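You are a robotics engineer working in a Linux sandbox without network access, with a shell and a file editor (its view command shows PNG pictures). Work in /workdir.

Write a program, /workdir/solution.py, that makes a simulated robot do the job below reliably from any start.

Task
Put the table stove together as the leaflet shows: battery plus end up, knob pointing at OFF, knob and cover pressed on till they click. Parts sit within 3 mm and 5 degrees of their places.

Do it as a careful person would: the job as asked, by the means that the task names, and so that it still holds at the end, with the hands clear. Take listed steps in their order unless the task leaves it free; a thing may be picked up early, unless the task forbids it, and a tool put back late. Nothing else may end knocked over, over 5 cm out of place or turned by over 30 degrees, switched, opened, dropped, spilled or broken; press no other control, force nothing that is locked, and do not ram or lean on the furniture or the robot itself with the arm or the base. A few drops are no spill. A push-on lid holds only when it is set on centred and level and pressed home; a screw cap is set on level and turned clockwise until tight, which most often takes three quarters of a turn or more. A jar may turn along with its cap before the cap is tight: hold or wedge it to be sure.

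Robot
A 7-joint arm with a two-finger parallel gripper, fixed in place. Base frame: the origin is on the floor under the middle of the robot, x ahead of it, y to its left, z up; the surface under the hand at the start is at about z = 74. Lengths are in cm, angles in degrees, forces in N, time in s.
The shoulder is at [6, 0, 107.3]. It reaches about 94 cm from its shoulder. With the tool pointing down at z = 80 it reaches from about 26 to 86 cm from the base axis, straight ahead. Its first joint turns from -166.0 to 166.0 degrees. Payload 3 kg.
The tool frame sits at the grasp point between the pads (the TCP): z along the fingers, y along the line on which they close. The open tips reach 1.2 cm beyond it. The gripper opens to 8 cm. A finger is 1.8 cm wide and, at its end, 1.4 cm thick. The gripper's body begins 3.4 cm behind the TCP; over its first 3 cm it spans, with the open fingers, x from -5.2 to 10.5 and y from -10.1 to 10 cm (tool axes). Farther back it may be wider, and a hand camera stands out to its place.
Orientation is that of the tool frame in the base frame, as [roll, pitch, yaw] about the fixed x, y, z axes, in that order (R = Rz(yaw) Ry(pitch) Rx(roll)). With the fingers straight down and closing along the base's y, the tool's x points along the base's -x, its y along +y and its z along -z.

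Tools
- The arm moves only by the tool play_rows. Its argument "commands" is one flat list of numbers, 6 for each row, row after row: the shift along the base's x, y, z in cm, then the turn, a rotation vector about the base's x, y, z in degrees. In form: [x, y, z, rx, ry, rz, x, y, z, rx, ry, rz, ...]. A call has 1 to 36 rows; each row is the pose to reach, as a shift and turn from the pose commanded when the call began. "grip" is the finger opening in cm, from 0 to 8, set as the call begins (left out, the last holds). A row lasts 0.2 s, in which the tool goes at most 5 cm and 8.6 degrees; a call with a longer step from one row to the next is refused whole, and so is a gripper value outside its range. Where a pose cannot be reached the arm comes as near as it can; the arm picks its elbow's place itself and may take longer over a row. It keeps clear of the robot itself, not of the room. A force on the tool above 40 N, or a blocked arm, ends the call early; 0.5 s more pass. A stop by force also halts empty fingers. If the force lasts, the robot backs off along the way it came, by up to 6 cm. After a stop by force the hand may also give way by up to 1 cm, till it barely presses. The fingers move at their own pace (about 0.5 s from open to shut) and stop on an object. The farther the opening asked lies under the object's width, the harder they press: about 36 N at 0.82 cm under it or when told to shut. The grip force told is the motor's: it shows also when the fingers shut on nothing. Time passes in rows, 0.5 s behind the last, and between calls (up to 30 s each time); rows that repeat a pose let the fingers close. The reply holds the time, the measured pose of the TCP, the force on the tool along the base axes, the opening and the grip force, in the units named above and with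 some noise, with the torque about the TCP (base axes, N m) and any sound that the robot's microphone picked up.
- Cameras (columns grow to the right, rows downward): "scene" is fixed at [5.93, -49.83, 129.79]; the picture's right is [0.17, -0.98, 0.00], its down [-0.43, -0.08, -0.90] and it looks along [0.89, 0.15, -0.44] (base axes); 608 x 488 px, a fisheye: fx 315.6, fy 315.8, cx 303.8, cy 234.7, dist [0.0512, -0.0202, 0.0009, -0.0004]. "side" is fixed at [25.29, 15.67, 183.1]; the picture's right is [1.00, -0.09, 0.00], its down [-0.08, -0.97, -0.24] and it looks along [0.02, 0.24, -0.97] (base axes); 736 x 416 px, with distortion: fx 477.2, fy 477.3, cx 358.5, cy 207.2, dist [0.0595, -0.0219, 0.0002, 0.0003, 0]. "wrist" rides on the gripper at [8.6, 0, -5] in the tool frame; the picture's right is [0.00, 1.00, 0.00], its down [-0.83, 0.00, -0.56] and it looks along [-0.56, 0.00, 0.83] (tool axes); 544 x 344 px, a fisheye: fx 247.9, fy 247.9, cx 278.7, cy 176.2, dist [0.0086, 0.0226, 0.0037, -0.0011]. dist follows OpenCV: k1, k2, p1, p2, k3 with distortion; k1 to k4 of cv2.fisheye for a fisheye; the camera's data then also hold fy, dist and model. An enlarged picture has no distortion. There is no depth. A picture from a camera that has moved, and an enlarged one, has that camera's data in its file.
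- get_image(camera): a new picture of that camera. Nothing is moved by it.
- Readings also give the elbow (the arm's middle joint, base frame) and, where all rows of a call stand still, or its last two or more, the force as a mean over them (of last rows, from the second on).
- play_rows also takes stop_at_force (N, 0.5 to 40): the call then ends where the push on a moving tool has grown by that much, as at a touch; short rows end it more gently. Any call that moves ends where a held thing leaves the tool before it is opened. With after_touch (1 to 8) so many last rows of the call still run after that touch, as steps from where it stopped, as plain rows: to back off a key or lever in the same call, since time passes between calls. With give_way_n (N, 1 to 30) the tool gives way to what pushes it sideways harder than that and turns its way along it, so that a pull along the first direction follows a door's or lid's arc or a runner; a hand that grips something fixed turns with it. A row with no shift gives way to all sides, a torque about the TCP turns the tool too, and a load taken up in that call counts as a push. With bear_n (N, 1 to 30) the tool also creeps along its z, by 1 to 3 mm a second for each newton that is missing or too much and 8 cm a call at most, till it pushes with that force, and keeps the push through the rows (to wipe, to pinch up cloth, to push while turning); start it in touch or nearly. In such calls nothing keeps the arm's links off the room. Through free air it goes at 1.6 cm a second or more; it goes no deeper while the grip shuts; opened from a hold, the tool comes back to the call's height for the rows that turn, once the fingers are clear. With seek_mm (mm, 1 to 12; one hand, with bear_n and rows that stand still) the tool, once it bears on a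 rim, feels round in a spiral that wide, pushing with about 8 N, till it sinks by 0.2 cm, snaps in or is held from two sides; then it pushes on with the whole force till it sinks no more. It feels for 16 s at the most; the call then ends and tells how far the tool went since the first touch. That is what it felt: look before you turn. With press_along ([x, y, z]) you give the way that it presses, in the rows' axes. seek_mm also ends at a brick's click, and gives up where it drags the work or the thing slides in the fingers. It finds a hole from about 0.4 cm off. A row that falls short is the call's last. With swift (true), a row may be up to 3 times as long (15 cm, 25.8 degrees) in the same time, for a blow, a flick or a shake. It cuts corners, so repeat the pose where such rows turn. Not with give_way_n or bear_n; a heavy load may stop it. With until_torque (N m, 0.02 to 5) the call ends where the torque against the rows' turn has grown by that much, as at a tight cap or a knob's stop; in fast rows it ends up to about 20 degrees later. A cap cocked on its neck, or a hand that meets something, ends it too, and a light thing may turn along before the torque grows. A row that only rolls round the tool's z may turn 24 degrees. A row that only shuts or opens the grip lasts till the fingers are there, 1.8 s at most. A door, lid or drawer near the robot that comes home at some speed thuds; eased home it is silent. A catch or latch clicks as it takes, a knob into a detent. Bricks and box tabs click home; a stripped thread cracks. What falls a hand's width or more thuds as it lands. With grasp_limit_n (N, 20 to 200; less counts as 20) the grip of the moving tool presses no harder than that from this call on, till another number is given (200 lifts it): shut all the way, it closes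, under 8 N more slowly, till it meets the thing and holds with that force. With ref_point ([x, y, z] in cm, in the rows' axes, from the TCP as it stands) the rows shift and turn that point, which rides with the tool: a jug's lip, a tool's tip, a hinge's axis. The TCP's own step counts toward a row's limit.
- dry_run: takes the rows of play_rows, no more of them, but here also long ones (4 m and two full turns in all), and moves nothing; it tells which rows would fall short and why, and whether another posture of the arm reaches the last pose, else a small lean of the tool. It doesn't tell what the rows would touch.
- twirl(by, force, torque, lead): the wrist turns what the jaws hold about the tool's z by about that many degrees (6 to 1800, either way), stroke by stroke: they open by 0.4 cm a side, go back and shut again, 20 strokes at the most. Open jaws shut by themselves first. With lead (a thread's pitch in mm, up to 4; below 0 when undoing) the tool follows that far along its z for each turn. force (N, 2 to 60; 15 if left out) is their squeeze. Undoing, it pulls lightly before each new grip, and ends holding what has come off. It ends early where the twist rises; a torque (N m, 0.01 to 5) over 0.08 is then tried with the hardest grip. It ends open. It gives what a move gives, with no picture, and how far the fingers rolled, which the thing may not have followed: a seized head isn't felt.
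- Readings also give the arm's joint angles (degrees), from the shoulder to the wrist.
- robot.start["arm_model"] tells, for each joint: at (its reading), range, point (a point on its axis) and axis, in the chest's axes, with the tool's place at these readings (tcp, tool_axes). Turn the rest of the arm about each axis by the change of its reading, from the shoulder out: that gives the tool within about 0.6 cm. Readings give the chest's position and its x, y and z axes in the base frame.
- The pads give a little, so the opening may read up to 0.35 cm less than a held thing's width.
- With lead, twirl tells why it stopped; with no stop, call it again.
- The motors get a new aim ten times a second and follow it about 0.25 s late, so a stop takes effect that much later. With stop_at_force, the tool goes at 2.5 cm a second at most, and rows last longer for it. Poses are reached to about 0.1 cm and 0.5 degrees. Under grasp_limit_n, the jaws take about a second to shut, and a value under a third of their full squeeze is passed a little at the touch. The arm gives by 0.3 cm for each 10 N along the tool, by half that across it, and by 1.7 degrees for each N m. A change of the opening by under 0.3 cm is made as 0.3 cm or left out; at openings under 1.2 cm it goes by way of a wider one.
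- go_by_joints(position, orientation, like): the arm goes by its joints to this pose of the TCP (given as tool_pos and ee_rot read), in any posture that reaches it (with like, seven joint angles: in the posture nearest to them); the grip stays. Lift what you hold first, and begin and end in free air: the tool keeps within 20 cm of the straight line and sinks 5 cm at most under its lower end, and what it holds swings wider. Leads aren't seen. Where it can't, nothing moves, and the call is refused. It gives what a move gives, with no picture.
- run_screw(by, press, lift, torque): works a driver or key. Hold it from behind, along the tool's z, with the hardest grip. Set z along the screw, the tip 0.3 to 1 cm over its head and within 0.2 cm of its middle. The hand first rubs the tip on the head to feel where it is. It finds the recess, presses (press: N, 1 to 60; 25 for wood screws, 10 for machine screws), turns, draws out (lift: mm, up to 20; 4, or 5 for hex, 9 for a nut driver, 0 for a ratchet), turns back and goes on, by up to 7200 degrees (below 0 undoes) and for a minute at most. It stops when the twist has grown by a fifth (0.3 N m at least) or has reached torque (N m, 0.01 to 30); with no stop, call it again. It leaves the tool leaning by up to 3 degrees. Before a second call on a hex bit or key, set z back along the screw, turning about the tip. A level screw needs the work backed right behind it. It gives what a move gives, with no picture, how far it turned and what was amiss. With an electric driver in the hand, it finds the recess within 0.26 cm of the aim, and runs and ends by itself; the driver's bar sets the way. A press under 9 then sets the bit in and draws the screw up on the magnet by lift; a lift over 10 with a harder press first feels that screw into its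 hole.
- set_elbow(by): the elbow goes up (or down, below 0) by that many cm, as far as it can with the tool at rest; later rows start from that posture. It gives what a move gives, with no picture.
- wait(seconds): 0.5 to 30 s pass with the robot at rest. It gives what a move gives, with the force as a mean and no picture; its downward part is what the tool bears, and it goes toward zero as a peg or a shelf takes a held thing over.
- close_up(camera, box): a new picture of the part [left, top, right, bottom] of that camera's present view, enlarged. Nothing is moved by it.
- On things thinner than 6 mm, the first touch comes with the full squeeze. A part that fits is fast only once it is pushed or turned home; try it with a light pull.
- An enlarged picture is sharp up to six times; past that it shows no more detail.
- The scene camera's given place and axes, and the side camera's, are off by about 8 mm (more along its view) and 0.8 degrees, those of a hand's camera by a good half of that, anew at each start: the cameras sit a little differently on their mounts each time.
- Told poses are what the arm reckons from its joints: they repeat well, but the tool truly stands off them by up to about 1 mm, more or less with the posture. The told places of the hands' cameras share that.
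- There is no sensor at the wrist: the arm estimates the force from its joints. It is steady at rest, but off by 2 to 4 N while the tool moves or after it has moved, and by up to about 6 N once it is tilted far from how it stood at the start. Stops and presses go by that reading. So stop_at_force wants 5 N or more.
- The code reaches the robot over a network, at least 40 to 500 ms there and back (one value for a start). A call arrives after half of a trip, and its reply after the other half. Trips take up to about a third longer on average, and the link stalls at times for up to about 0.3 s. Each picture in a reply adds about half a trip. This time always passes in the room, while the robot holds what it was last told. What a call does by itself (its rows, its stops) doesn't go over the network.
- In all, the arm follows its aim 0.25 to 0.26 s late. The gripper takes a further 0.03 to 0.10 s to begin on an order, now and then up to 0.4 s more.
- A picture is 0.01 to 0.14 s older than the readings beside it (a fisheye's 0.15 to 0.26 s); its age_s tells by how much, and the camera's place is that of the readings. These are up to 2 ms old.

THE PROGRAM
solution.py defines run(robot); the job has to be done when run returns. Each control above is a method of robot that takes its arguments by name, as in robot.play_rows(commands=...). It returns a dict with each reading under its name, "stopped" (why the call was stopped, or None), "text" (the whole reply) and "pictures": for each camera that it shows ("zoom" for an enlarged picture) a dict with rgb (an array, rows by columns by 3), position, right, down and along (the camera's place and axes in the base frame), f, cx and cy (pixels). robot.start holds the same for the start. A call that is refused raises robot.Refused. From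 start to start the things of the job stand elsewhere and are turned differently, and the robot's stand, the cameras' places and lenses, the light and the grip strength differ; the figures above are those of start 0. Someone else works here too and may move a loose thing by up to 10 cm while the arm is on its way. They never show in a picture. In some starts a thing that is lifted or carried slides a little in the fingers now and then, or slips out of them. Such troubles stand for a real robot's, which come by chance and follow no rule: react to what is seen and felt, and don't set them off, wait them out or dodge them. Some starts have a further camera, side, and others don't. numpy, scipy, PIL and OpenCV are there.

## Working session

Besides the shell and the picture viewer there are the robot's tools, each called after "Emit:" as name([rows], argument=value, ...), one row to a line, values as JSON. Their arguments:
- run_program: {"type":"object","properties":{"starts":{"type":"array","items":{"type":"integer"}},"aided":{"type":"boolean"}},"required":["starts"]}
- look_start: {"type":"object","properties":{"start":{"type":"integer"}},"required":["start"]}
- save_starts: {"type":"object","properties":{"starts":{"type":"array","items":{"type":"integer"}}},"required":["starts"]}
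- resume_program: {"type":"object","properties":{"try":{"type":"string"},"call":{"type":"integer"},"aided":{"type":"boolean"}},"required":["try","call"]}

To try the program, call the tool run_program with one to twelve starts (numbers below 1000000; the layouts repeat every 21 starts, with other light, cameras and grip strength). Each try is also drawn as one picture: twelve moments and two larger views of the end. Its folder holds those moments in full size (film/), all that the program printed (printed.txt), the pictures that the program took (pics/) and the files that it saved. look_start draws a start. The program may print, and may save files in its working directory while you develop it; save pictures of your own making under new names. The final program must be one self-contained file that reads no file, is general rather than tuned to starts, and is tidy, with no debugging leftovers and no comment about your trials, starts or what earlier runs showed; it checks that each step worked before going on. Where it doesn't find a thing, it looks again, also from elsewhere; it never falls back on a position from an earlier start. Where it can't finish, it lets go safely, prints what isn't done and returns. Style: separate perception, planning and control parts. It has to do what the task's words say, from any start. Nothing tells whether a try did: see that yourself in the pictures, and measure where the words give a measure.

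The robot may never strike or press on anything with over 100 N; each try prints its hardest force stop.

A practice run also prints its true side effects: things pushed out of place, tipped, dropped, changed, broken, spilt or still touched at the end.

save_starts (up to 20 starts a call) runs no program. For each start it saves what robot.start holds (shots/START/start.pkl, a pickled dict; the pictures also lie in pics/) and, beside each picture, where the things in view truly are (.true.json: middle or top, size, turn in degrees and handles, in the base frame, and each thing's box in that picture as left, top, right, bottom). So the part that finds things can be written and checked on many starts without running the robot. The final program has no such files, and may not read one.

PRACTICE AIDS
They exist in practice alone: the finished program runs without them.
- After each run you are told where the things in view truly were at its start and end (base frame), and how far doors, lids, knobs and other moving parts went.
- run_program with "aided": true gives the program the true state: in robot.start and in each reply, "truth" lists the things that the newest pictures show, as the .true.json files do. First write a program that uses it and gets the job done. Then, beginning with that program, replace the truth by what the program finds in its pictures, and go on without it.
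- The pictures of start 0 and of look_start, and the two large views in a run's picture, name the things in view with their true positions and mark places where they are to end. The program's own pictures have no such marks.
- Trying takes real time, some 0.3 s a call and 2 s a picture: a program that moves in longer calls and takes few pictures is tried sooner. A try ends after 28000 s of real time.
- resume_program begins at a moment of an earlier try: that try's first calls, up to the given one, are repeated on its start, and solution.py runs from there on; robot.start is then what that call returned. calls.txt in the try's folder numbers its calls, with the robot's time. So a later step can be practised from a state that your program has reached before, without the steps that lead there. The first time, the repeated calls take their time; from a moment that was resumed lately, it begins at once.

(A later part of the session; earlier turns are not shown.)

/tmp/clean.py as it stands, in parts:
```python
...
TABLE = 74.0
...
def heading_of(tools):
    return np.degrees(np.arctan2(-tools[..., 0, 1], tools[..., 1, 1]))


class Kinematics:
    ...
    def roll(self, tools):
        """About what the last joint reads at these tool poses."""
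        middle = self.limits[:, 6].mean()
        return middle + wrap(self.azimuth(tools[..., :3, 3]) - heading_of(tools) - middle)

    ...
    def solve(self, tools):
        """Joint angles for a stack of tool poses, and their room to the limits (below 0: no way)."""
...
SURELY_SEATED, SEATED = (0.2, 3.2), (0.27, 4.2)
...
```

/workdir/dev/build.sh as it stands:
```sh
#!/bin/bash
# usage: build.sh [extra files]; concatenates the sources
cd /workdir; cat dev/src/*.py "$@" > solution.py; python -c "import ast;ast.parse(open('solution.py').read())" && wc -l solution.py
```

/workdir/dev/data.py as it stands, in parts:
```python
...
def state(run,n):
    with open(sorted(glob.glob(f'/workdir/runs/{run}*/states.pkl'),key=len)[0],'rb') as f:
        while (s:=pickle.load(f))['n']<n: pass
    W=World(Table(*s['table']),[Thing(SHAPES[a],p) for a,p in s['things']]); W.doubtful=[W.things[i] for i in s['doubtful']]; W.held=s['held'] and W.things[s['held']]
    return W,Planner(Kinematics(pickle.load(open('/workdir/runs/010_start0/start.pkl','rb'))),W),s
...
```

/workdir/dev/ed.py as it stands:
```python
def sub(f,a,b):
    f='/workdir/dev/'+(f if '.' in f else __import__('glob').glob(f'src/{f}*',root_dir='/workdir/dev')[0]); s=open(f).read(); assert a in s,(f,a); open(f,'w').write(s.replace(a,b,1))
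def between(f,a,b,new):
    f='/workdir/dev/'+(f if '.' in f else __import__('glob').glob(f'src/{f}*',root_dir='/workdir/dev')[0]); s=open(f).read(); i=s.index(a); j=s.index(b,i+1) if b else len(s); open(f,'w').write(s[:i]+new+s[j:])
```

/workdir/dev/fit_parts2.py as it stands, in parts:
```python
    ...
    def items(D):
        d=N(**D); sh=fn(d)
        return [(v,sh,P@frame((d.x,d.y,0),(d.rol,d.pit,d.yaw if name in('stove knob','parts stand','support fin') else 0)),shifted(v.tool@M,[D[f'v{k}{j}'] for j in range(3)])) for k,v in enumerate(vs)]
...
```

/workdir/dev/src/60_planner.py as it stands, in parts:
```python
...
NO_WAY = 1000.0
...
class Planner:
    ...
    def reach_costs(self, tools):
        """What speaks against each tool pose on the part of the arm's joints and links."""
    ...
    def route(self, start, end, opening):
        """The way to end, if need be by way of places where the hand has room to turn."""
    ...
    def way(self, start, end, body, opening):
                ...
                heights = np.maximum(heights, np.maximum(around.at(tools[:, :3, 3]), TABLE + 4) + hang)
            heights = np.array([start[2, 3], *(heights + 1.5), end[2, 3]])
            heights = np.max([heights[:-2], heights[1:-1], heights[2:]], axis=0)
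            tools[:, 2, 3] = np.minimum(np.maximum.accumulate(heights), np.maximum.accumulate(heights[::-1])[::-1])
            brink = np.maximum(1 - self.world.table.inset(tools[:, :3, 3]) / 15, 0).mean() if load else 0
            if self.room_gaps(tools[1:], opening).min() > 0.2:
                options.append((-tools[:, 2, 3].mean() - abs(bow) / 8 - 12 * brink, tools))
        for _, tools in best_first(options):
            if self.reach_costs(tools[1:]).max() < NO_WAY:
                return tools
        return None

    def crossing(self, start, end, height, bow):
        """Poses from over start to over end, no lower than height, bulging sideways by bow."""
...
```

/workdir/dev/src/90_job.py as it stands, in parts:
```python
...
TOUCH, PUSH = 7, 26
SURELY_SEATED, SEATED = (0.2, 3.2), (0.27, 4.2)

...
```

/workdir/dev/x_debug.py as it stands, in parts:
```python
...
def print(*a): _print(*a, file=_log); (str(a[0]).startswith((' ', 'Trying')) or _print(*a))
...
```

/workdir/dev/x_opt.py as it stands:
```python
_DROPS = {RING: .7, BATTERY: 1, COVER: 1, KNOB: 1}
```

```bash
cd /workdir/dev; cat data.py; cat src/50*.py; cat x_debug.py
```

```text
from util import *
import os,time
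for f in sorted(glob.glob('/workdir/dev/src/*.py')): exec(compile(open(f).read(),f,'exec'))
Sighting.agrees = lambda s, pose, slack=1.2: ((abs(s.targets - s.places(pose)[:, None]) < slack) & (s.trust > 0.1)).any(1)
M0=frame((8.6,0,-5)); M0[:3,:3]=Rotation.from_matrix([[0,-.8268,-.5625],[1,0,0],[0,-.5625,.8268]]).as_matrix()
RUNS=['010_start0']+[f'011_start{s}' for s in range(22,32)]+[f'012_start{s}' for s in range(32,42)]
def toolof(e):
    T=np.eye(4); T[:3,:3]=Rotation.from_euler('xyz',e['ee_rot'],degrees=True).as_matrix(); T[:3,3]=e['tool_pos']; return T
def viewof(e,M=M0): return View(pic(e),toolof(e),e['gripper_width'],M)
class Data:
    def __init__(s,i):
        s.run=RUNS[i]; s.L=[e for e in load(s.run) if 'pic' in e]; s.T=pickle.load(open(f'/workdir/runs/{s.run}/truth.pkl','rb')); s.t={t['name']:t for t in s.T}
        s.start=pickle.load(open(f'/workdir/runs/{s.run}/start.pkl','rb'))
        f=f'/workdir/tmp/mount{i}.npy'; s.M=np.load(f) if os.path.exists(f) else M0
    def views(s,*tags,M=None): return [viewof(e,s.M if M is None else M) for e in s.L if e['tag'] in tags]
    def pose(s,name):
        t=s.t[name]; p=frame((*t['centre'][:2],t['foot_top_z'][0]),Z*t['yaw'])
        if name=='table stove': p=p@frame((-3.5,-1.3,5))
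        if name=='parts stand': p=p@frame(turn=-90*Z)
        if name=='stove knob': p=p@frame(turn=90*Z)
        return p
def overlay(s,pose,scale=1,gamma=.65,im=None):
    if im is None:
        im=(255*(s.view.bytes[...,::-1]/255)**gamma).astype(np.uint8); im=cv2.resize(im,None,fx=scale,fy=scale,interpolation=cv2.INTER_CUBIC)
    if not len(s.points): return im
    s.match(pose,3); ok=s.agrees(pose)
    for u,o in zip(s.outline(pose)[0],ok): cv2.circle(im,tuple(np.round(((u+.5)*scale-.5)*8).astype(int).tolist()),6,(0,255,0) if o else (0,0,255),-1,cv2.LINE_AA,3)
    return im
KINDS={'igniter':IGNITER,'flame probe':PROBE,'burner head':HEAD,'drip pan':PAN,'flame ring':RING,'centre cap':CAP,'battery':BATTERY,'battery cover':COVER,'stove knob':KNOB,'parts stand':STAND,'table stove':STOVE,'leaflet':LEAFLET}
SHAPES={s.name:s for s in list(KINDS.values())+[FIN]}
def looks(run):
    L=[]
    with open(sorted(glob.glob(f'/workdir/runs/{run}*/looks.pkl'),key=len)[0],'rb') as f:
        while True:
            try: L.append(pickle.load(f))
            except EOFError: break
    return L
def lviews(l,M=None): return [View(dict(rgb=cv2.imdecode(v['png'],1),f=v['f'],cx=v['cx'],cy=v['cy']),v['tool'],v['opening'],v['mount'] if M is None else M) for v in l['views']]
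def lscreens(l): return [Thing(SHAPES[n],p) for n,p in l['screens']]
def state(run,n):
    with open(sorted(glob.glob(f'/workdir/runs/{run}*/states.pkl'),key=len)[0],'rb') as f:
        while (s:=pickle.load(f))['n']<n: pass
    W=World(Table(*s['table']),[Thing(SHAPES[a],p) for a,p in s['things']]); W.doubtful=[W.things[i] for i in s['doubtful']]; W.held=s['held'] and W.things[s['held']]
    return W,Planner(Kinematics(pickle.load(open('/workdir/runs/010_start0/start.pkl','rb'))),W),s
def fallen(run,n):
    l=[l for l in looks(run) if l['fn']=='find_part' and l['n']<=n][-1]; W,P,s=state(run,l['n']-1)
    if not W.doubtful: W,P,s=state(run,l['n']-7)
    part=next(t for t in W.doubtful if t.shape.name==l['name']); part.pose=l['found'][0][1]; W.doubtful=[]
    return W,P,part,next(st for i,st in enumerate(STEPS) if i not in s['fitted'])
def survey_views(run):
    import json
    d=f'/workdir/runs/{run}/pics'; F=sorted(glob.glob(d+'/*_zoom.json'))[:19]; L=looks(run); l=L[0]
    def P(f): return dict(json.load(open(f)),rgb=cv2.imread(f[:-4]+'png')[...,::-1])
    M=l['views'][0]['mount']; V=[]
    for f in F[1:]:
        p=P(f); V.append(View(p,told_mount(p,np.eye(4))@inverse(M),7.99,M))
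    return V[::3],[v for i,v in enumerate(V) if i%3],L[1]
# ======================================================================================
# Planning, part 1: what the arm can reach
# ======================================================================================


def tool_pose(place, heading, pitch=0.0):
    """Fingers down with the camera looking towards heading; a pitch below 0 raises the camera."""
    return frame(place, Z * (heading + 180)) @ frame(turn=Y * pitch) @ frame(turn=X * 180)


def heading_of(tools):
    return np.degrees(np.arctan2(-tools[..., 0, 1], tools[..., 1, 1]))


class Kinematics:
    """The arm's joints, with the elbow kept up."""

    def __init__(self, start):
        model, chest = start["arm_model"], np.array(start["chest position"])
        self.zero = np.array(model["at"])
        self.limits = np.array(model["range"]).T
        self.points = np.array(model["point"]) + chest
        self.axes = unit(np.array(model["axis"]))
        self.tool = frame(np.array(model["tcp"]) + chest)
        self.tool[:3, :3] = Rotation.from_matrix(np.array(model["tool_axes"]).T).as_matrix()
        self.shoulder = self.points[0]

    def azimuth(self, places):
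        return bearing((np.asarray(places) - self.shoulder).T)

    def radius(self, places):
        return norm((np.asarray(places) - self.shoulder)[..., :2], axis=-1)

    def place(self, azimuth, radius, height):
        return self.shoulder * (1, 1, 0) + heading_vector(azimuth) * radius + Z * height

    def roll(self, tools):
        """About what the last joint reads at these tool poses."""
        middle = self.limits[:, 6].mean()
        return middle + wrap(self.azimuth(tools[..., :3, 3]) - heading_of(tools) - middle)

    def forward(self, joints):
        """Tool poses, joint axes and joint places for rows of joint angles."""
        chain = np.tile(np.eye(4), (len(joints), 1, 1))
        axes, points = [], []
        for axis, point, turns in zip(self.axes, self.points, (joints - self.zero).T):
            axes.append(chain[:, :3, :3] @ axis)
            points.append(chain[:, :3, :3] @ point + chain[:, :3, 3])
            link = np.tile(np.eye(4), (len(joints), 1, 1))
            link[:, :3, :3] = Rotation.from_rotvec(turns[:, None] * axis, degrees=True).as_matrix()
            link[:, :3, 3] = point - link[:, :3, :3] @ point
            chain = chain @ link
        return chain @ self.tool, np.stack(axes, 1), np.stack(points, 1)

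    def solve(self, tools):
        """Joint angles for a stack of tool poses, and their room to the limits (below 0: no way)."""
        tools = np.asarray(tools)
        far = (self.radius(tools[:, :3, 3]) - 50) / 30
        joints = np.array([0, 15, 0, 125, 0, 40, 0]) + far[:, None] * (0, 35, 0, -55, 0, 15, 0)
        joints[:, 0], joints[:, 6] = self.azimuth(tools[:, :3, 3]), self.roll(tools)
        ease = np.array([1, 1, 0.15, 1, 1, 1, 1])
        for damping in np.geomspace(0.1, 1e-4, 16):
            reached, axes, points = self.forward(joints)
            twist = Rotation.from_matrix(tools[:, :3, :3] @ reached[:, :3, :3].transpose(0, 2, 1))
            miss = np.hstack([(tools[:, :3, 3] - reached[:, :3, 3]) / 30, twist.as_rotvec()])
            effect = np.dstack([np.cross(axes, reached[:, None, :3, 3] - points) / 30, axes]) * ease[:, None]
            gram = effect.transpose(0, 2, 1) @ effect + damping * np.eye(6)
            step = (effect @ np.linalg.solve(gram, miss[..., None]))[..., 0] * ease
            joints = np.clip(joints + np.degrees(step).clip(-30, 30), *self.limits)
        room = np.minimum(joints - self.limits[0] - (0, 0, 0, 14, 0, 0, 0), self.limits[1] - joints).min(1)
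        return joints, np.where(norm(miss, axis=1) < 0.004, room, -1.0)




# ---- development only ----
import sys as _sys, time as _time, os as _os, pickle as _pickle
np.set_printoptions(precision=2, suppress=True, linewidth=200)
_log = open('trace.txt', 'w', buffering=1); _N = [0, 0]; _print = print
def print(*a): _print(*a, file=_log); (str(a[0]).startswith((' ', 'Trying')) or _print(*a))
Sighting.agrees = lambda s, pose, slack=1.2: ((abs(s.targets - s.places(pose)[:, None]) < slack) & (s.trust > 0.1)).any(1)
class _Rob:
    def __init__(s, r): s.r = r; s.start = dict(r.start, pictures=r.get_image(camera='wrist')['pictures']) if _RESUME else r.start; s.Refused = r.Refused; s.truth = []
    def __getattr__(s, n):
        def f(**k):
            _save()
            r = getattr(s.r, n)(**k); _N[0] += 1
            if r.get('truth'): s.truth = r['truth']
            if n in ('play_rows', 'set_elbow', 'go_by_joints') or (n == 'wait' and any('sound' in x or 'heard' in x for x in r)):
                o = {a: b for a, b in k.items() if a != 'commands'}
                ex = {a: b for a, b in r.items() if a not in ('t', 'tool_pos', 'ee_rot', 'force', 'wrist_torque', 'gripper_width', 'grip_force', 'joint angles', 'elbow', 'chest position', 'chest axes', 'text', 'pictures', 'truth') and b and 'mean' not in a and 'joints allow' not in a and 'stopped in' not in a and 'so far' not in a}
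                if 'stopped' in ex: ex['stopped'] = ex['stopped'].replace('the force on the tool changed by as much as was asked', 'FORCE').replace("the commanded pose now lies on the row's line, as far along as the tool got", 'LINE').replace('stopped in ', '')
                print(f" > {_N[0]} t={r['t']:.0f} n={len(k.get('commands', [])) // 6}", o or '', np.array(r['tool_pos']), 'F', np.round(r['force'], 1), 'w', r['gripper_width'], r['grip_force'], ex or '', *(('J', np.round(r['joint angles']).astype(int)) if abs(r['joint angles'][2]) > 25 else ()))
            return r
        return f
def _overlay(views, thing, screens):
    _os.makedirs('ov', exist_ok=True)
    for k, s in enumerate(sightings_of(views, thing, screens)):
        im = (255 * (s.view.bytes[..., ::-1] / 255) ** .7).astype(np.uint8).copy(); s.match(thing.pose, 3)
        for u, o in zip(s.outline(thing.pose)[0], s.agrees(thing.pose)): cv2.circle(im, tuple(np.round(u * 8).astype(int).tolist()), 8, (0, 255, 0) if o else (0, 0, 255), -1, cv2.LINE_AA, 3)
        cv2.imwrite(f'ov/{_N[0]:03d}_{k}.jpg', im)
def _truth(thing):
    tr = [t for t in _R[0].truth if t['name'].endswith(thing.shape.name)]
    mid = apply(thing.pose, (3.5, 1.3, -1.5)) if thing.shape is STOVE else thing.middle
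    return mid, (min(tr, key=lambda t: norm(mid - t['centre'])) if tr else None)
def _pack(views): return [dict(png=cv2.imencode('.png', v.bytes)[1], f=v.focal, cx=v.centre[0] + .5, cy=v.centre[1] + .5, tool=v.tool, opening=v.opening, mount=inverse(v.tool) @ v.pose) for v in views[:4]]
_find_part = find_part
def find_part(views, shape, places, guesses, world):
    t = _time.process_time(); F = _find_part(views, shape, places, guesses, world)
    print(f'  F {_N[0]} {shape.name} {_time.process_time() - t:.0f}s', *[f'{w:.2f} {t.middle.round(1)} {lean_of(t.pose):.0f};' for w, t in F[:4]], F and _truth(F[0][1])[1])
    if F: _overlay(views, F[0][1], world.things)
    with open('looks.pkl', 'ab') as f: _pickle.dump(dict(n=_N[0], fn='find_part', name=shape.name, places=places, guesses=guesses, truth=_R[0].truth, table=(world.table.pose, world.table.half), found=[(w, t.pose) for w, t in F], screens=[(s.shape.name, s.pose) for s in world.things], views=_pack(views)), f)
    return F
def _spy(fn, only=None):
    def g(views, thing, screens, *a, **k):
        if _N[1] or _sys._getframe(1).f_code.co_name in ('hunt', 'settle'): return fn(views, thing, screens, *a, **k)
        _N[1] = 1; p = thing.pose; r = fn(views, thing, screens, *a, **k); _N[1] = 0; T = views[0].tool; who = _sys._getframe(1).f_code.co_name
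        if who == 'check_surroundings' and r > .3 or who == 'on_seats' and fn.__name__ == 'track': return r
        mid, tr = _truth(thing)
        print(f"  L {_N[0]} {who} {thing.shape.name} {r:.2f}", (thing.pose - p)[:3, 3] @ T[:3, :3], (turn_between(p, thing.pose) @ T[:3, :3]).round(1), *(('err', mid - tr['centre'], 'yaw', tr['yaw'], 'tilt', tr['tilt'], round(lean_of(thing.pose), 1)) if tr else ()))
        _overlay(views[:2], thing, screens)
        with open('looks.pkl', 'ab') as f: _pickle.dump(dict(n=_N[0], fn=fn.__name__, name=thing.shape.name, before=p, after=thing.pose, args=a, r=r, truth=tr, screens=[(s.shape.name, s.pose) for s in screens],
            who=who, views=_pack(views)), f)
        return r
    return g
track = _spy(track); fit = _spy(fit); _R = []; _run = run
def _timed(cls, name):
    fn = getattr(cls, name)
    def g(*a, **k):
        t = _time.process_time(); r = fn(*a, **k); t = _time.process_time() - t
        if name == 'grasp' and r:
            T = r[1] @ r[0].tool; print(f"  G {a[1].shape.name} cost {r[0].cost:.1f} w {r[0].width} open {r[2]:.1f} roll {a[0].kinematics.roll(T):.0f} pitch {np.degrees(np.arcsin(-T[2,0])):.0f} ({t:.1f}s)")
        elif t > 3: print(f'  T {name} {t:.1f}s')
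        return r
    setattr(cls, name, g)
_timed(Planner, 'grasp'); _timed(Planner, 'way'); _timed(Scout, 'survey')
_J = []; _RESUME = None; _DROPS = {}
def _save():
    if not _J or not _J[0].world.table or len(_J[0].world.things) < 16: return
    j = _J[0]; w = j.world; ix = w.things.index
    with open('states.pkl', 'ab') as f: _pickle.dump(dict(n=_N[0], mount=j.scout.camera.mount, cam=(j.scout.camera.focal, j.scout.camera.centre, j.scout.camera.size), table=(w.table.pose, w.table.half), things=[(t.shape.name, t.pose) for t in w.things], doubtful=[ix(t) for t in w.doubtful], held=w.held and ix(w.held),
        fitted={STEPS.index(s): ix(p) for s, p in j.fitted.items()}, pressed=[ix(p) for p in j.pressed], measured=[ix(p) for p in j.scout.measured], aim=j.arm.aim, opening=j.arm.opening), f)
_travel = Scout.travel; _dropped = set(); _rng = []
def travel(s, goal):
    part, arm = s.world.held, s.arm
    if part and part.shape in _DROPS and part not in _dropped:
        _dropped.add(part); _rng or _rng.append(np.random.default_rng(int(abs(s.camera.mount[0, 3]) * 1e6))); rng = _rng[0]
        if rng.random() < _DROPS[part.shape]:
            way = s.planner.route(arm.aim, goal, arm.opening); at = way[rng.integers(len(way))]
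            at = raised(at @ frame(turn=(rng.uniform(-15, 15), rng.uniform(-25, 45), 0)), rng.uniform(0, 3)); s.planner.wary = False
            with suppress(Setback): _travel(s, at)
            print('  DROP', part.shape.name); s.world.held = None; arm.set_fingers(8); s.world.held = part; arm.set_fingers(0)
    _travel(s, goal)
Scout.travel = travel
_assemble = Job.assemble
def assemble(j):
    _J.append(j)
    if _RESUME:
        with open(f'/workdir/runs/{_RESUME[0]}/states.pkl', 'rb') as f:
            while (s := _pickle.load(f))['n'] != _RESUME[1]: pass
        names = {x.name: x for x in [STOVE, STAND, LEAFLET, *TIPS]}; w = j.world; _N[0] = s['n']
        w.table = Table(*s['table']); T = w.things = [Thing(names[n], p) for n, p in s['things']]; w.doubtful = [T[i] for i in s['doubtful']]; w.held = s['held'] and T[s['held']]
        j.fitted = {STEPS[a]: T[b] for a, b in s['fitted'].items()}; j.pressed = {T[i] for i in s['pressed']}; j.scout.measured = {T[i] for i in s['measured']}; j.arm.aim = s['aim']; j.scout.camera.mount = s['mount']
        j.scout.survey = lambda: None; c = j.complete; j.complete = lambda step, part: step in j.fitted or c(step, part)
        for step in STEPS:
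            if step not in j.fitted and (not c(step, next(t for t in w.without(*j.fitted.values()) if t.shape is step.shape)) or step is STEPS[-1]): j.review()
            if len(j.fitted) >= len(s['fitted']) + _RESUME[2]: break
    else: _assemble(j)
Job.assemble = assemble
def _verdict():
    j = _J[0]; r = _R[0]
    if not r.truth: return
    st = j.world.get(STOVE); j.scout.mind_posture(); j.scout.stand_at(j.planner.kinematics.azimuth(st.middle), 40); j.scout.camera.take(j.scout.camera.whole)
    t = next(t for t in r.truth if t['name'] == 'table stove'); bad = []; worst = 0
    P = shifted(st.pose, (t['centre'] - apply(st.pose, (3.5, 1.3, -1.5))))
    for step in STEPS:
        mid, tr = _truth(Thing(step.shape, P @ step.seat))
        if not tr: bad.append(step.shape.name + '?'); continue
        d = norm(mid - tr['centre']); a = max(tr['tilt'], 0 if is_round(step.shape) else abs((bearing((P @ step.seat)[:3, 0]) - tr['yaw'] + 45) % 90 - 45))
        if d > .24 or a > 2.5: bad.append(f'{step.shape.name} {d:.2f} {a:.0f}')
    print('VERDICT', bad or 'ok')
def run(robot):
    _R.append(_Rob(robot))
    if _RESUME: _R[0].start = {**_pickle.load(open('/workdir/runs/010_start0/start.pkl', 'rb')), **_R[0].start}
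    t = _time.time(); _run(_R[0]); _verdict(); print(f'real {_time.time() - t:.0f}s cpu {_time.process_time():.0f}s')
```

```bash
cd /workdir/dev; cat > t_noway.py <<'E'
from data import *
np.set_printoptions(precision=1,suppress=True,linewidth=200)
W,P,s=state('046_start73',603)
aim=s['aim']; print(aim, s['opening'], heading_of(aim), P.kinematics.roll(aim))
print(P.kinematics.limits)
print(P.kinematics.solve([aim]), P.reach_costs(np.array([aim])))
hub=P.hub(aim,TABLE+25)
T=P.crossing(aim,hub,TABLE,np.zeros(3))
j,r=P.kinematics.solve(T); print(j,r,P.reach_costs(T))
E
python t_noway.py; grep -n "^603\|^ *603" ../runs/046_start73/calls.txt | cut -c1-300
```

```text
[[-0.4 -0.9  0.  35. ]
 [-0.9  0.4  0.1 17.3]
 [-0.1 -0.  -1.  94. ]
 [ 0.   0.   0.   1. ]] 0.0 66.62216153690831 -35.803863063891754
[[-164.  -99. -164.    6. -164.  -33. -209.]
 [ 164.   99.  164.  174.  164.  179.  119.]]
(array([[ 30.4, -26.3,  -0.1, 168.5,   3.8,  33.7, -39.4]]), array([5.5])) [1000.]
[[ 30.4 -26.3  -0.1 168.5   3.8  33.7 -39.4]
 [ 30.4 -23.1  -0.  164.1   3.   35.6 -38.6]
 [ 30.5 -20.1  -0.  159.7   2.3  37.6 -38. ]
 [ 30.6 -17.2  -0.  155.3   1.6  39.8 -37.3]
 [ 30.6 -14.3  -0.  150.8   1.   42.2 -36.8]
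 [ 30.7 -11.5   0.  146.2   0.5  44.6 -36.3]
 [ 30.8  -8.6   0.  141.5  -0.   47.1 -35.8]] [ 5.5  9.9 14.3 18.7 23.2 27.8 32.5] [1000.     7.4    4.4    2.2    0.7    0.1    0. ]
603:603 1127.4 s play_rows
```

```bash
cd /workdir/dev; python - <<'E'
from ed import *
sub('60','if self.reach_costs(tools[1:]).max() < NO_WAY:','if (self.reach_costs(tools)[2:] < NO_WAY).all():')
E
cat >> t_noway.py <<'E'
print(P.route(aim,aim,0)[:,:3,3])
print(P.route(aim,hub,0)[:,:3,3])
E
python t_noway.py | tail -12; grep -n "fin" ../runs/046_start74/trace.txt | grep -v "look_in_hand\|look_at " | cut -c1-200 | tail -50
```

```text
 [ 30.6 -14.3  -0.  150.8   1.   42.2 -36.8]
 [ 30.7 -11.5   0.  146.2   0.5  44.6 -36.3]
 [ 30.8  -8.6   0.  141.5  -0.   47.1 -35.8]] [ 5.5  9.9 14.3 18.7 23.2 27.8 32.5] [1000.     7.4    4.4    2.2    0.7    0.1    0. ]
[[35.  17.3 94. ]
 [35.  17.3 94. ]]
[[35.  17.3 94. ]
 [36.7 18.3 94. ]
 [38.5 19.4 94. ]
 [40.2 20.4 94. ]
 [42.  21.5 94. ]
 [43.7 22.5 94. ]
 [45.5 23.5 99. ]]
2:  L 3 find_stove stove 0.12 [ 0.14  0.3  -0.03] [-0. -0.  1.] err [37.   -5.58  0.03] yaw -44.0 tilt 0 0.0
3:  L 3 find_stove stove 0.13 [0.   0.04 0.04] [-0.   0.   0.5] err [-13.46 -44.06  -0.04] yaw -44.0 tilt 0 0.0
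5:  L 6 find_stove stove 0.10 [ 0.07 -0.23  0.15] [-0.   0.  -0.3] err [-11.21 -54.66  -0.15] yaw -44.0 tilt 0 0.1
6:  L 6 find_stove stove 0.07 [-0.01 -0.06  0.14] [0.  0.  0.1] err [ 40.36 -84.29  -0.14] yaw -44.0 tilt 0 0.0
8:  L 9 find_stove stove 0.76 [-0.28  0.21  0.38] [-0.4 -0.6 -0.2] err [ 0.24  1.09 -0.39] yaw -44.0 tilt 0 0.7
135:Trying again: the flame ring slipped out of the fingers.
218:  G support fin cost 0.0 w 6.6 open 8.0 roll -101 pitch 0 (0.5s)
245:  L 373 on_seats support fin 0.83 [-0.05 -0.02 -0.03] [ 0.3 -0.6  0.2] err [ 0.1   0.   -0.02] yaw 1.0 tilt 0 0.5
246:  G support fin cost 0.0 w 6.6 open 8.0 roll 74 pitch -0 (0.4s)
273:  L 412 on_seats support fin 0.83 [-0.02 -0.02 -0.02] [ 0.2 -0.2  0. ] err [-0.01 -0.02  0.03] yaw 91.0 tilt 0 0.2
274:  G support fin cost 0.0 w 6.6 open 8.0 roll 70 pitch -0 (0.4s)
301:  L 449 on_seats support fin 0.78 [0.01 0.01 0.  ] [-0.1  0.1 -0. ] err [ 0.06  0.01 -0.03] yaw -178.0 tilt 0 0.2
302:  G support fin cost 0.0 w 6.6 open 8.0 roll -113 pitch 0 (0.4s)
330:  L 487 on_seats support fin 0.76 [-0.05 -0.07  0.01] [ 0.5 -0.4 -0.1] err [ 0.09 -0.03 -0.07] yaw -89.0 tilt 0 0.7
346:Trying again: the battery slipped out of the fingers.
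355:  L 514 check_knocks support fin 0.69 [ 0.02  0.   -0.04] [-0.2 -0.1 -0. ] err [0.09 0.   0.05] yaw 1.0 tilt 0 0.5
374:Trying again: the fingers missed the battery.
382:  L 551 check_knocks support fin 0.75 [-0.    0.    0.03] [-2.5 -2.7 -0.6] err [0.03 0.   0.  ] yaw 0.0 tilt 4 4.0
471:  L 672 look_over support fin 0.82 [0.   0.01 0.  ] [ 0.1  0.1 -0. ] err [ 0.03 -0.    0.05] yaw 0.0 tilt 4 3.8
472:  L 672 look_over support fin 0.78 [-0.   -0.    0.02] [ 0.2  0.1 -0.1] err [-0.01  0.01  0.01] yaw 91.0 tilt 0 0.3
473:  L 672 look_over support fin 0.74 [-0.   -0.   -0.01] [-0.3  0.2  0.1] err [-0.03 -0.05  0.02] yaw -179.0 tilt 0 0.4
474:  L 672 look_over support fin 0.68 [-0.03 -0.    0.15] [ 2.5 -2.1  0.6] err [ 0.05 -0.07 -0.17] yaw -90.0 tilt 4 3.8
479:  L 679 on_seats support fin 0.75 [0.06 0.01 0.01] [-0.1  0.4  0. ] err [-0.03  0.03  0.1 ] yaw 0.0 tilt 4 3.7
483:  L 685 on_seats support fin 0.81 [-0.03 -0.02  0.  ] [ 0.2 -0.3  0.1] err [0.05 0.01 0.03] yaw -90.0 tilt 4 3.8
499:Trying again: the battery cover slipped out of the fingers.
523:  L 736 look_over support fin 0.80 [-0. -0.  0.] [ 0.1 -0.   0. ] err [0.   0.01 0.  ] yaw 91.0 tilt 0 0.4
524:  L 736 look_over support fin 0.75 [-0.01 -0.    0.01] [ 0.1 -0.   0. ] err [-0.01 -0.05  0.01] yaw -179.0 tilt 0 0.3
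525:  L 736 look_over support fin 0.82 [-0.02 -0.    0.09] [-0.2  0.3  0.1] err [0.01 0.   0.04] yaw 0.0 tilt 4 3.7
526:  L 736 look_over support fin 0.75 [-0.01 -0.    0.04] [ 0. -0. -0.] err [ 0.03 -0.02  0.01] yaw -90.0 tilt 4 3.8
531:  L 743 on_seats support fin 0.70 [-0.04 -0.02 -0.03] [ 0.2 -0.4  0. ] err [ 0.   -0.01  0.03] yaw 0.0 tilt 4 3.4
535:  L 749 on_seats support fin 0.79 [-0.05  0.04  0.01] [-0.3 -0.6  0.1] err [0.02 0.04 0.09] yaw -90.0 tilt 4 3.3
551:Trying again: the knob slipped out of the fingers.
600:  L 831 look_over support fin 0.78 [-0.02 -0.    0.1 ] [-0.   0.2  0.1] err [ 0.01  0.03 -0.07] yaw 91.0 tilt 0 0.3
601:  L 831 look_over support fin 0.73 [-0.01 -0.    0.02] [-0.   0.  -0.1] err [-0.01 -0.04  0.01] yaw -179.0 tilt 0 0.3
602:  L 831 look_over support fin 0.82 [-0.01  0.    0.03] [ 0.   0.2 -0. ] err [ 0.05 -0.01  0.03] yaw 0.0 tilt 4 3.2
603:  L 831 look_over support fin 0.71 [-0.02 -0.    0.08] [-0.2 -0.1 -0.3] err [-0.01  0.01  0.03] yaw -90.0 tilt 4 3.1
608:  L 838 on_seats support fin 0.67 [-0.05 -0.03 -0.05] [ 0.2 -0.5  0.1] err [0.06 0.   0.02] yaw 0.0 tilt 4 3.5
613:  L 845 on_seats support fin 0.82 [-0.03 -0.    0.  ] [ 0.  -0.3  0.1] err [0.02 0.04 0.06] yaw -90.0 tilt 4 3.6
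618:VERDICT ['support fin 0.28 4', 'support fin 0.24 4']
```

```bash
cd /workdir/runs; cat 03[5-9]_*/trace.txt 04*/trace.txt | grep -E "L [0-9]+ (on_seats|look_on_seat|look_over)" | python3 -c "
import sys,re,collections
D=collections.defaultdict(collections.Counter)
for l in sys.stdin:
    m=re.search(r'L \d+ (\w+) ([a-z ]+) (\d\.\d+) .* tilt (\d+) ([\d.]+)',l)
    if m and float(m[3])>.4: D[m[2]][int(m[4])]+=1
for k,v in D.items(): print(k,sorted(v.items()))
"
```

```text
igniter [(0, 27), (1, 3)]
flame probe [(0, 30)]
burner head [(0, 30)]
drip pan [(0, 30)]
flame ring [(0, 30), (18, 1)]
centre cap [(0, 27), (1, 12), (5, 1)]
support fin [(0, 328), (4, 12), (6, 4), (7, 1), (9, 1), (10, 2), (26, 1), (57, 1)]
battery [(0, 30), (90, 2)]
battery cover [(0, 32), (10, 1), (90, 2), (180, 2)]
knob [(0, 29)]
```

```bash
cd /workdir/runs; cat 03[5-9]_*/trace.txt 04*/trace.txt | grep -E "L [0-9]+ (on_seats|look_on_seat|look_over)" | python3 -c "
import sys,re,collections,numpy as np
D=collections.defaultdict(list)
for l in sys.stdin:
    m=re.search(r'L \d+ (\w+) ([a-z ]+) (\d\.\d+) \[(.*?)\] \[(.*?)\] .* tilt (\d+) ([\d.]+)',l)
    if m and float(m[3])>.4 and int(m[6])<2: D[m[2],m[1]].append((float(m[7]),np.linalg.norm(np.array(m[5].split(),float)),np.linalg.norm(np.array(m[4].split(),float))))
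for k,v in sorted(D.items()): v=np.array(v); print(k,len(v),np.sort(v[:,0])[-3:],np.sort(v[:,1])[-3:].round(1),np.sort(v[:,2])[-3:].round(2))
"
```

```text
('battery', 'look_on_seat') 21 [0.5 0.5 0.5] [0.4 0.5 0.7] [0.02 0.02 0.02]
('battery', 'on_seats') 9 [0.9 1.2 3.9] [0.9 1.  1.1] [0.1  0.1  0.11]
('battery cover', 'look_on_seat') 20 [0.2 0.3 0.6] [0.2 0.2 0.3] [0.06 0.14 0.14]
('battery cover', 'on_seats') 12 [0.6 0.6 4. ] [1.2 1.5 1.6] [0.03 0.09 0.11]
('burner head', 'look_on_seat') 29 [0.3 0.3 0.5] [0.2 0.2 0.3] [0.05 0.05 0.06]
('burner head', 'on_seats') 1 [0.1] [0.1] [0.]
('centre cap', 'look_on_seat') 31 [1.4 1.6 1.7] [1.4 1.5 1.6] [0.21 0.22 0.7 ]
('centre cap', 'on_seats') 8 [1.1 1.2 2. ] [2.2 2.9 3.2] [0.09 0.09 0.12]
('drip pan', 'look_on_seat') 27 [0.2 0.3 0.5] [0.1 0.2 0.2] [0.07 0.09 0.1 ]
('drip pan', 'on_seats') 3 [0.1 0.4 0.5] [0.  0.2 0.2] [0.   0.01 0.01]
('flame probe', 'look_on_seat') 28 [0.5 0.6 0.6] [0.4 0.4 0.5] [0.04 0.05 0.07]
('flame probe', 'on_seats') 2 [0.1 0.2] [0.3 0.4] [0.01 0.01]
('flame ring', 'look_on_seat') 24 [0.3 0.4 0.7] [0.3 0.3 0.3] [0.07 0.07 0.07]
('flame ring', 'on_seats') 6 [0.5 0.8 1.9] [0.3 1.3 1.4] [0.01 0.03 0.04]
('igniter', 'look_on_seat') 27 [0.7 0.9 1.1] [0.8 0.8 1. ] [0.07 0.1  0.13]
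('igniter', 'on_seats') 3 [0.1 0.1 0.1] [0.2 0.4 0.4] [0.01 0.02 0.02]
('knob', 'look_on_seat') 22 [0.4 0.5 0.6] [0.9 1.  1. ] [0.06 0.07 0.09]
('knob', 'on_seats') 7 [0.5 0.6 0.7] [0.1 0.2 0.3] [0. 0. 0.]
('support fin', 'look_over') 190 [1.8 1.8 2.2] [1.1 1.1 1.3] [0.22 0.25 0.25]
('support fin', 'on_seats') 138 [1.6 1.6 1.8] [1.4 1.5 1.5] [0.15 0.16 0.2 ]
```

```bash
cd /workdir/dev; python - <<'E'
from ed import *
sub('90','SURELY_SEATED, SEATED = (0.2, 3.2), (0.27, 4.2)','SURELY_SEATED, SEATED = (0.2, 2.5), (0.26, 3.0)')
E
: > x_opt.py; cd ..; dev/build.sh dev/x_debug.py dev/x_opt.py; ls dev; ls runs/040_start58 runs/040_start58/film | head -50; cut -c1-220 runs/040_start58/trace.txt | tail -30
```

```text
2548 solution.py
__pycache__
all.sh
build.sh
data.py
dims.py
e1.py
e2.py
e3.py
e4.py
ed.py
fit_parts.py
fit_parts2.py
fit_stove.py
fitlib.py
mont.py
sm.sh
src
t.py
t10.py
t11.py
t12.py
t13.py
t14.py
t15.py
t16.py
t17.py
t18.py
t19.py
t2.py
t20.py
t21.py
t22.py
t23.py
t3.py
t4.py
t5.py
t6.py
t7.py
t8.py
t9.py
t_all.py
t_cal.py
t_col.py
t_fin.py
t_find.py
t_flip.py
t_hand.py
t_hand2.py
t_hunt.py
t_jump.py
t_leaf.py
t_noway.py
t_pad.py
t_plan.py
t_tab.py
tr.sh
truth.py
util.py
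x_collect.py
x_debug.py
x_exp.py
x_opt.py
xlib.py
runs/040_start58:
calls.txt
film
film.png
looks.pkl
ov
pics
printed.txt
solution.py
states.pkl
trace.txt

runs/040_start58/film:
00_0s.png
01_25s.png
02_77s.png
03_107s.png
04_141s.png
05_194s.png
06_249s.png
07_325s.png
08_413s.png
09_518s.png
10_648s.png
11_783s.png
  T grasp 3.6s
Trying again: there is no room for the fingers at the igniter.
 > 273 t=679 n=7  [75.79 33.   91.96] F [-0.6 -0.9  0.7] w 8.0 0.1 
 > 274 t=682 n=8  [78.23 29.78 91.62] F [ 1.  -1.6  0.5] w 8.0 0.2 
 > 277 t=687 n=12  [84.86 22.31 88.05] F [-0.3 -0.8  0.9] w 8.0 0.0 
  F 279 igniter 6s 0.52 [86.3 37.8 76.3] 0; 0.50 [86.3 37.8 76.3] 1; 0.49 [86.3 37.8 76.3] 2; 0.49 [86.3 37.8 76.3] 0; {'name': 'igniter', 'centre': [86.4, 37.8, 76.2], 'size': [1.2, 1.2, 4.5], 'yaw': -18.0, 'tilt': 0, '
 > 280 t=700 n=16  [78.78 34.54 90.56] F [-0.6 -1.2  0.7] w 8.0 0.1 
 > 285 t=707 n=12  [81.28 27.43 88.  ] F [ 0.2 -0.4  0.2] w 8.0 0.1 
  F 287 igniter 3s 0.55 [86.4 37.8 76.2] 0; 0.50 [86.4 37.8 76.3] 0; 0.50 [86.4 37.8 76.3] 0; 0.50 [86.4 37.8 76.3] 0; {'name': 'igniter', 'centre': [86.4, 37.8, 76.2], 'size': [1.2, 1.2, 4.5], 'yaw': -18.0, 'tilt': 0, '
 > 288 t=716 n=12  [75.82 33.1  87.95] F [ 0.6 -1.2  0.6] w 8.0 0.0 
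 > 291 t=720 n=8  [78.1  29.78 87.97] F [-1.2 -0.3  0. ] w 8.0 0.1 
  F 293 igniter 6s 0.56 [86.4 37.8 76.2] 0; 0.52 [86.4 37.8 76.3] 0; 0.52 [86.4 37.8 76.3] 0; 0.51 [86.4 37.8 76.3] 0; {'name': 'igniter', 'centre': [86.4, 37.8, 76.2], 'size': [1.2, 1.2, 4.5], 'yaw': -18.0, 'tilt': 0, '
  T grasp 3.5s
Trying again: there is no room for the fingers at the igniter.
 > 294 t=734 n=7  [78.06 29.78 91.93] F [-0.9 -0.1  0.8] w 8.0 0.0 
 > 295 t=736 n=7  [77.78 30.25 91.6 ] F [-0.7 -1.7  0.7] w 8.0 0.1 
 > 298 t=741 n=12  [84.52 22.88 88.05] F [0.7 0.6 0.5] w 8.0 0.1 
  F 302 igniter 6s 0.55 [86.4 37.8 76.2] 0; 0.50 [86.4 37.9 76.3] 1; 0.49 [86.4 37.9 76.3] 0; 0.37 [86.3 37.8 76.3] 7; {'name': 'igniter', 'centre': [86.4, 37.8, 76.2], 'size': [1.2, 1.2, 4.5], 'yaw': -18.0, 'tilt': 0, '
 > 303 t=756 n=16  [78.85 34.58 90.51] F [ 1.3 -0.8  2.3] w 8.0 0.1 
 > 306 t=761 n=12  [81.32 27.5  87.98] F [ 0.  -0.9  0.3] w 8.0 0.0 
  F 308 igniter 3s 0.57 [86.4 37.8 76.2] 0; 0.49 [86.4 37.8 76.3] 0; 0.49 [86.4 37.8 76.3] 0; 0.49 [86.4 37.8 76.3] 0; {'name': 'igniter', 'centre': [86.4, 37.8, 76.2], 'size': [1.2, 1.2, 4.5], 'yaw': -18.0, 'tilt': 0, '
  T grasp 3.6s
Trying again: there is no room for the fingers at the igniter.
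 > 309 t=772 n=7  [81.31 27.52 91.97] F [-0.2 -0.1  0.8] w 8.0 0.0 
Not finished: the igniter could not be fitted. Not fitted: igniter, flame probe, burner head, drip pan, flame ring, centre cap, support fin, support fin, support fin, support fin, battery, battery cover, knob.
 > 310 t=774 n=5  [81.31 27.54 98.12] F [ 1.  -2.   1.3] w 8.0 0.1 
 > 311 t=779 n=22  [ 34.37  28.16 112.19] F [-0.8 -0.6  2.4] w 8.0 0.2 
 > 312 t=780 n=2  [ 34.4   28.16 112.18] F [-0.7 -0.5  2.5] w 8.0 0.2 
VERDICT ['igniter 46.79 0', 'flame probe 22.64 0', 'burner head 19.77 0', 'drip pan 27.22 0', 'flame ring 28.51 0', 'centre cap 34.40 0', 'support fin 21.45 38', 'support fin 31.89 38', 'support fin 34.57 38', 'support f
real 905s cpu 299s
```

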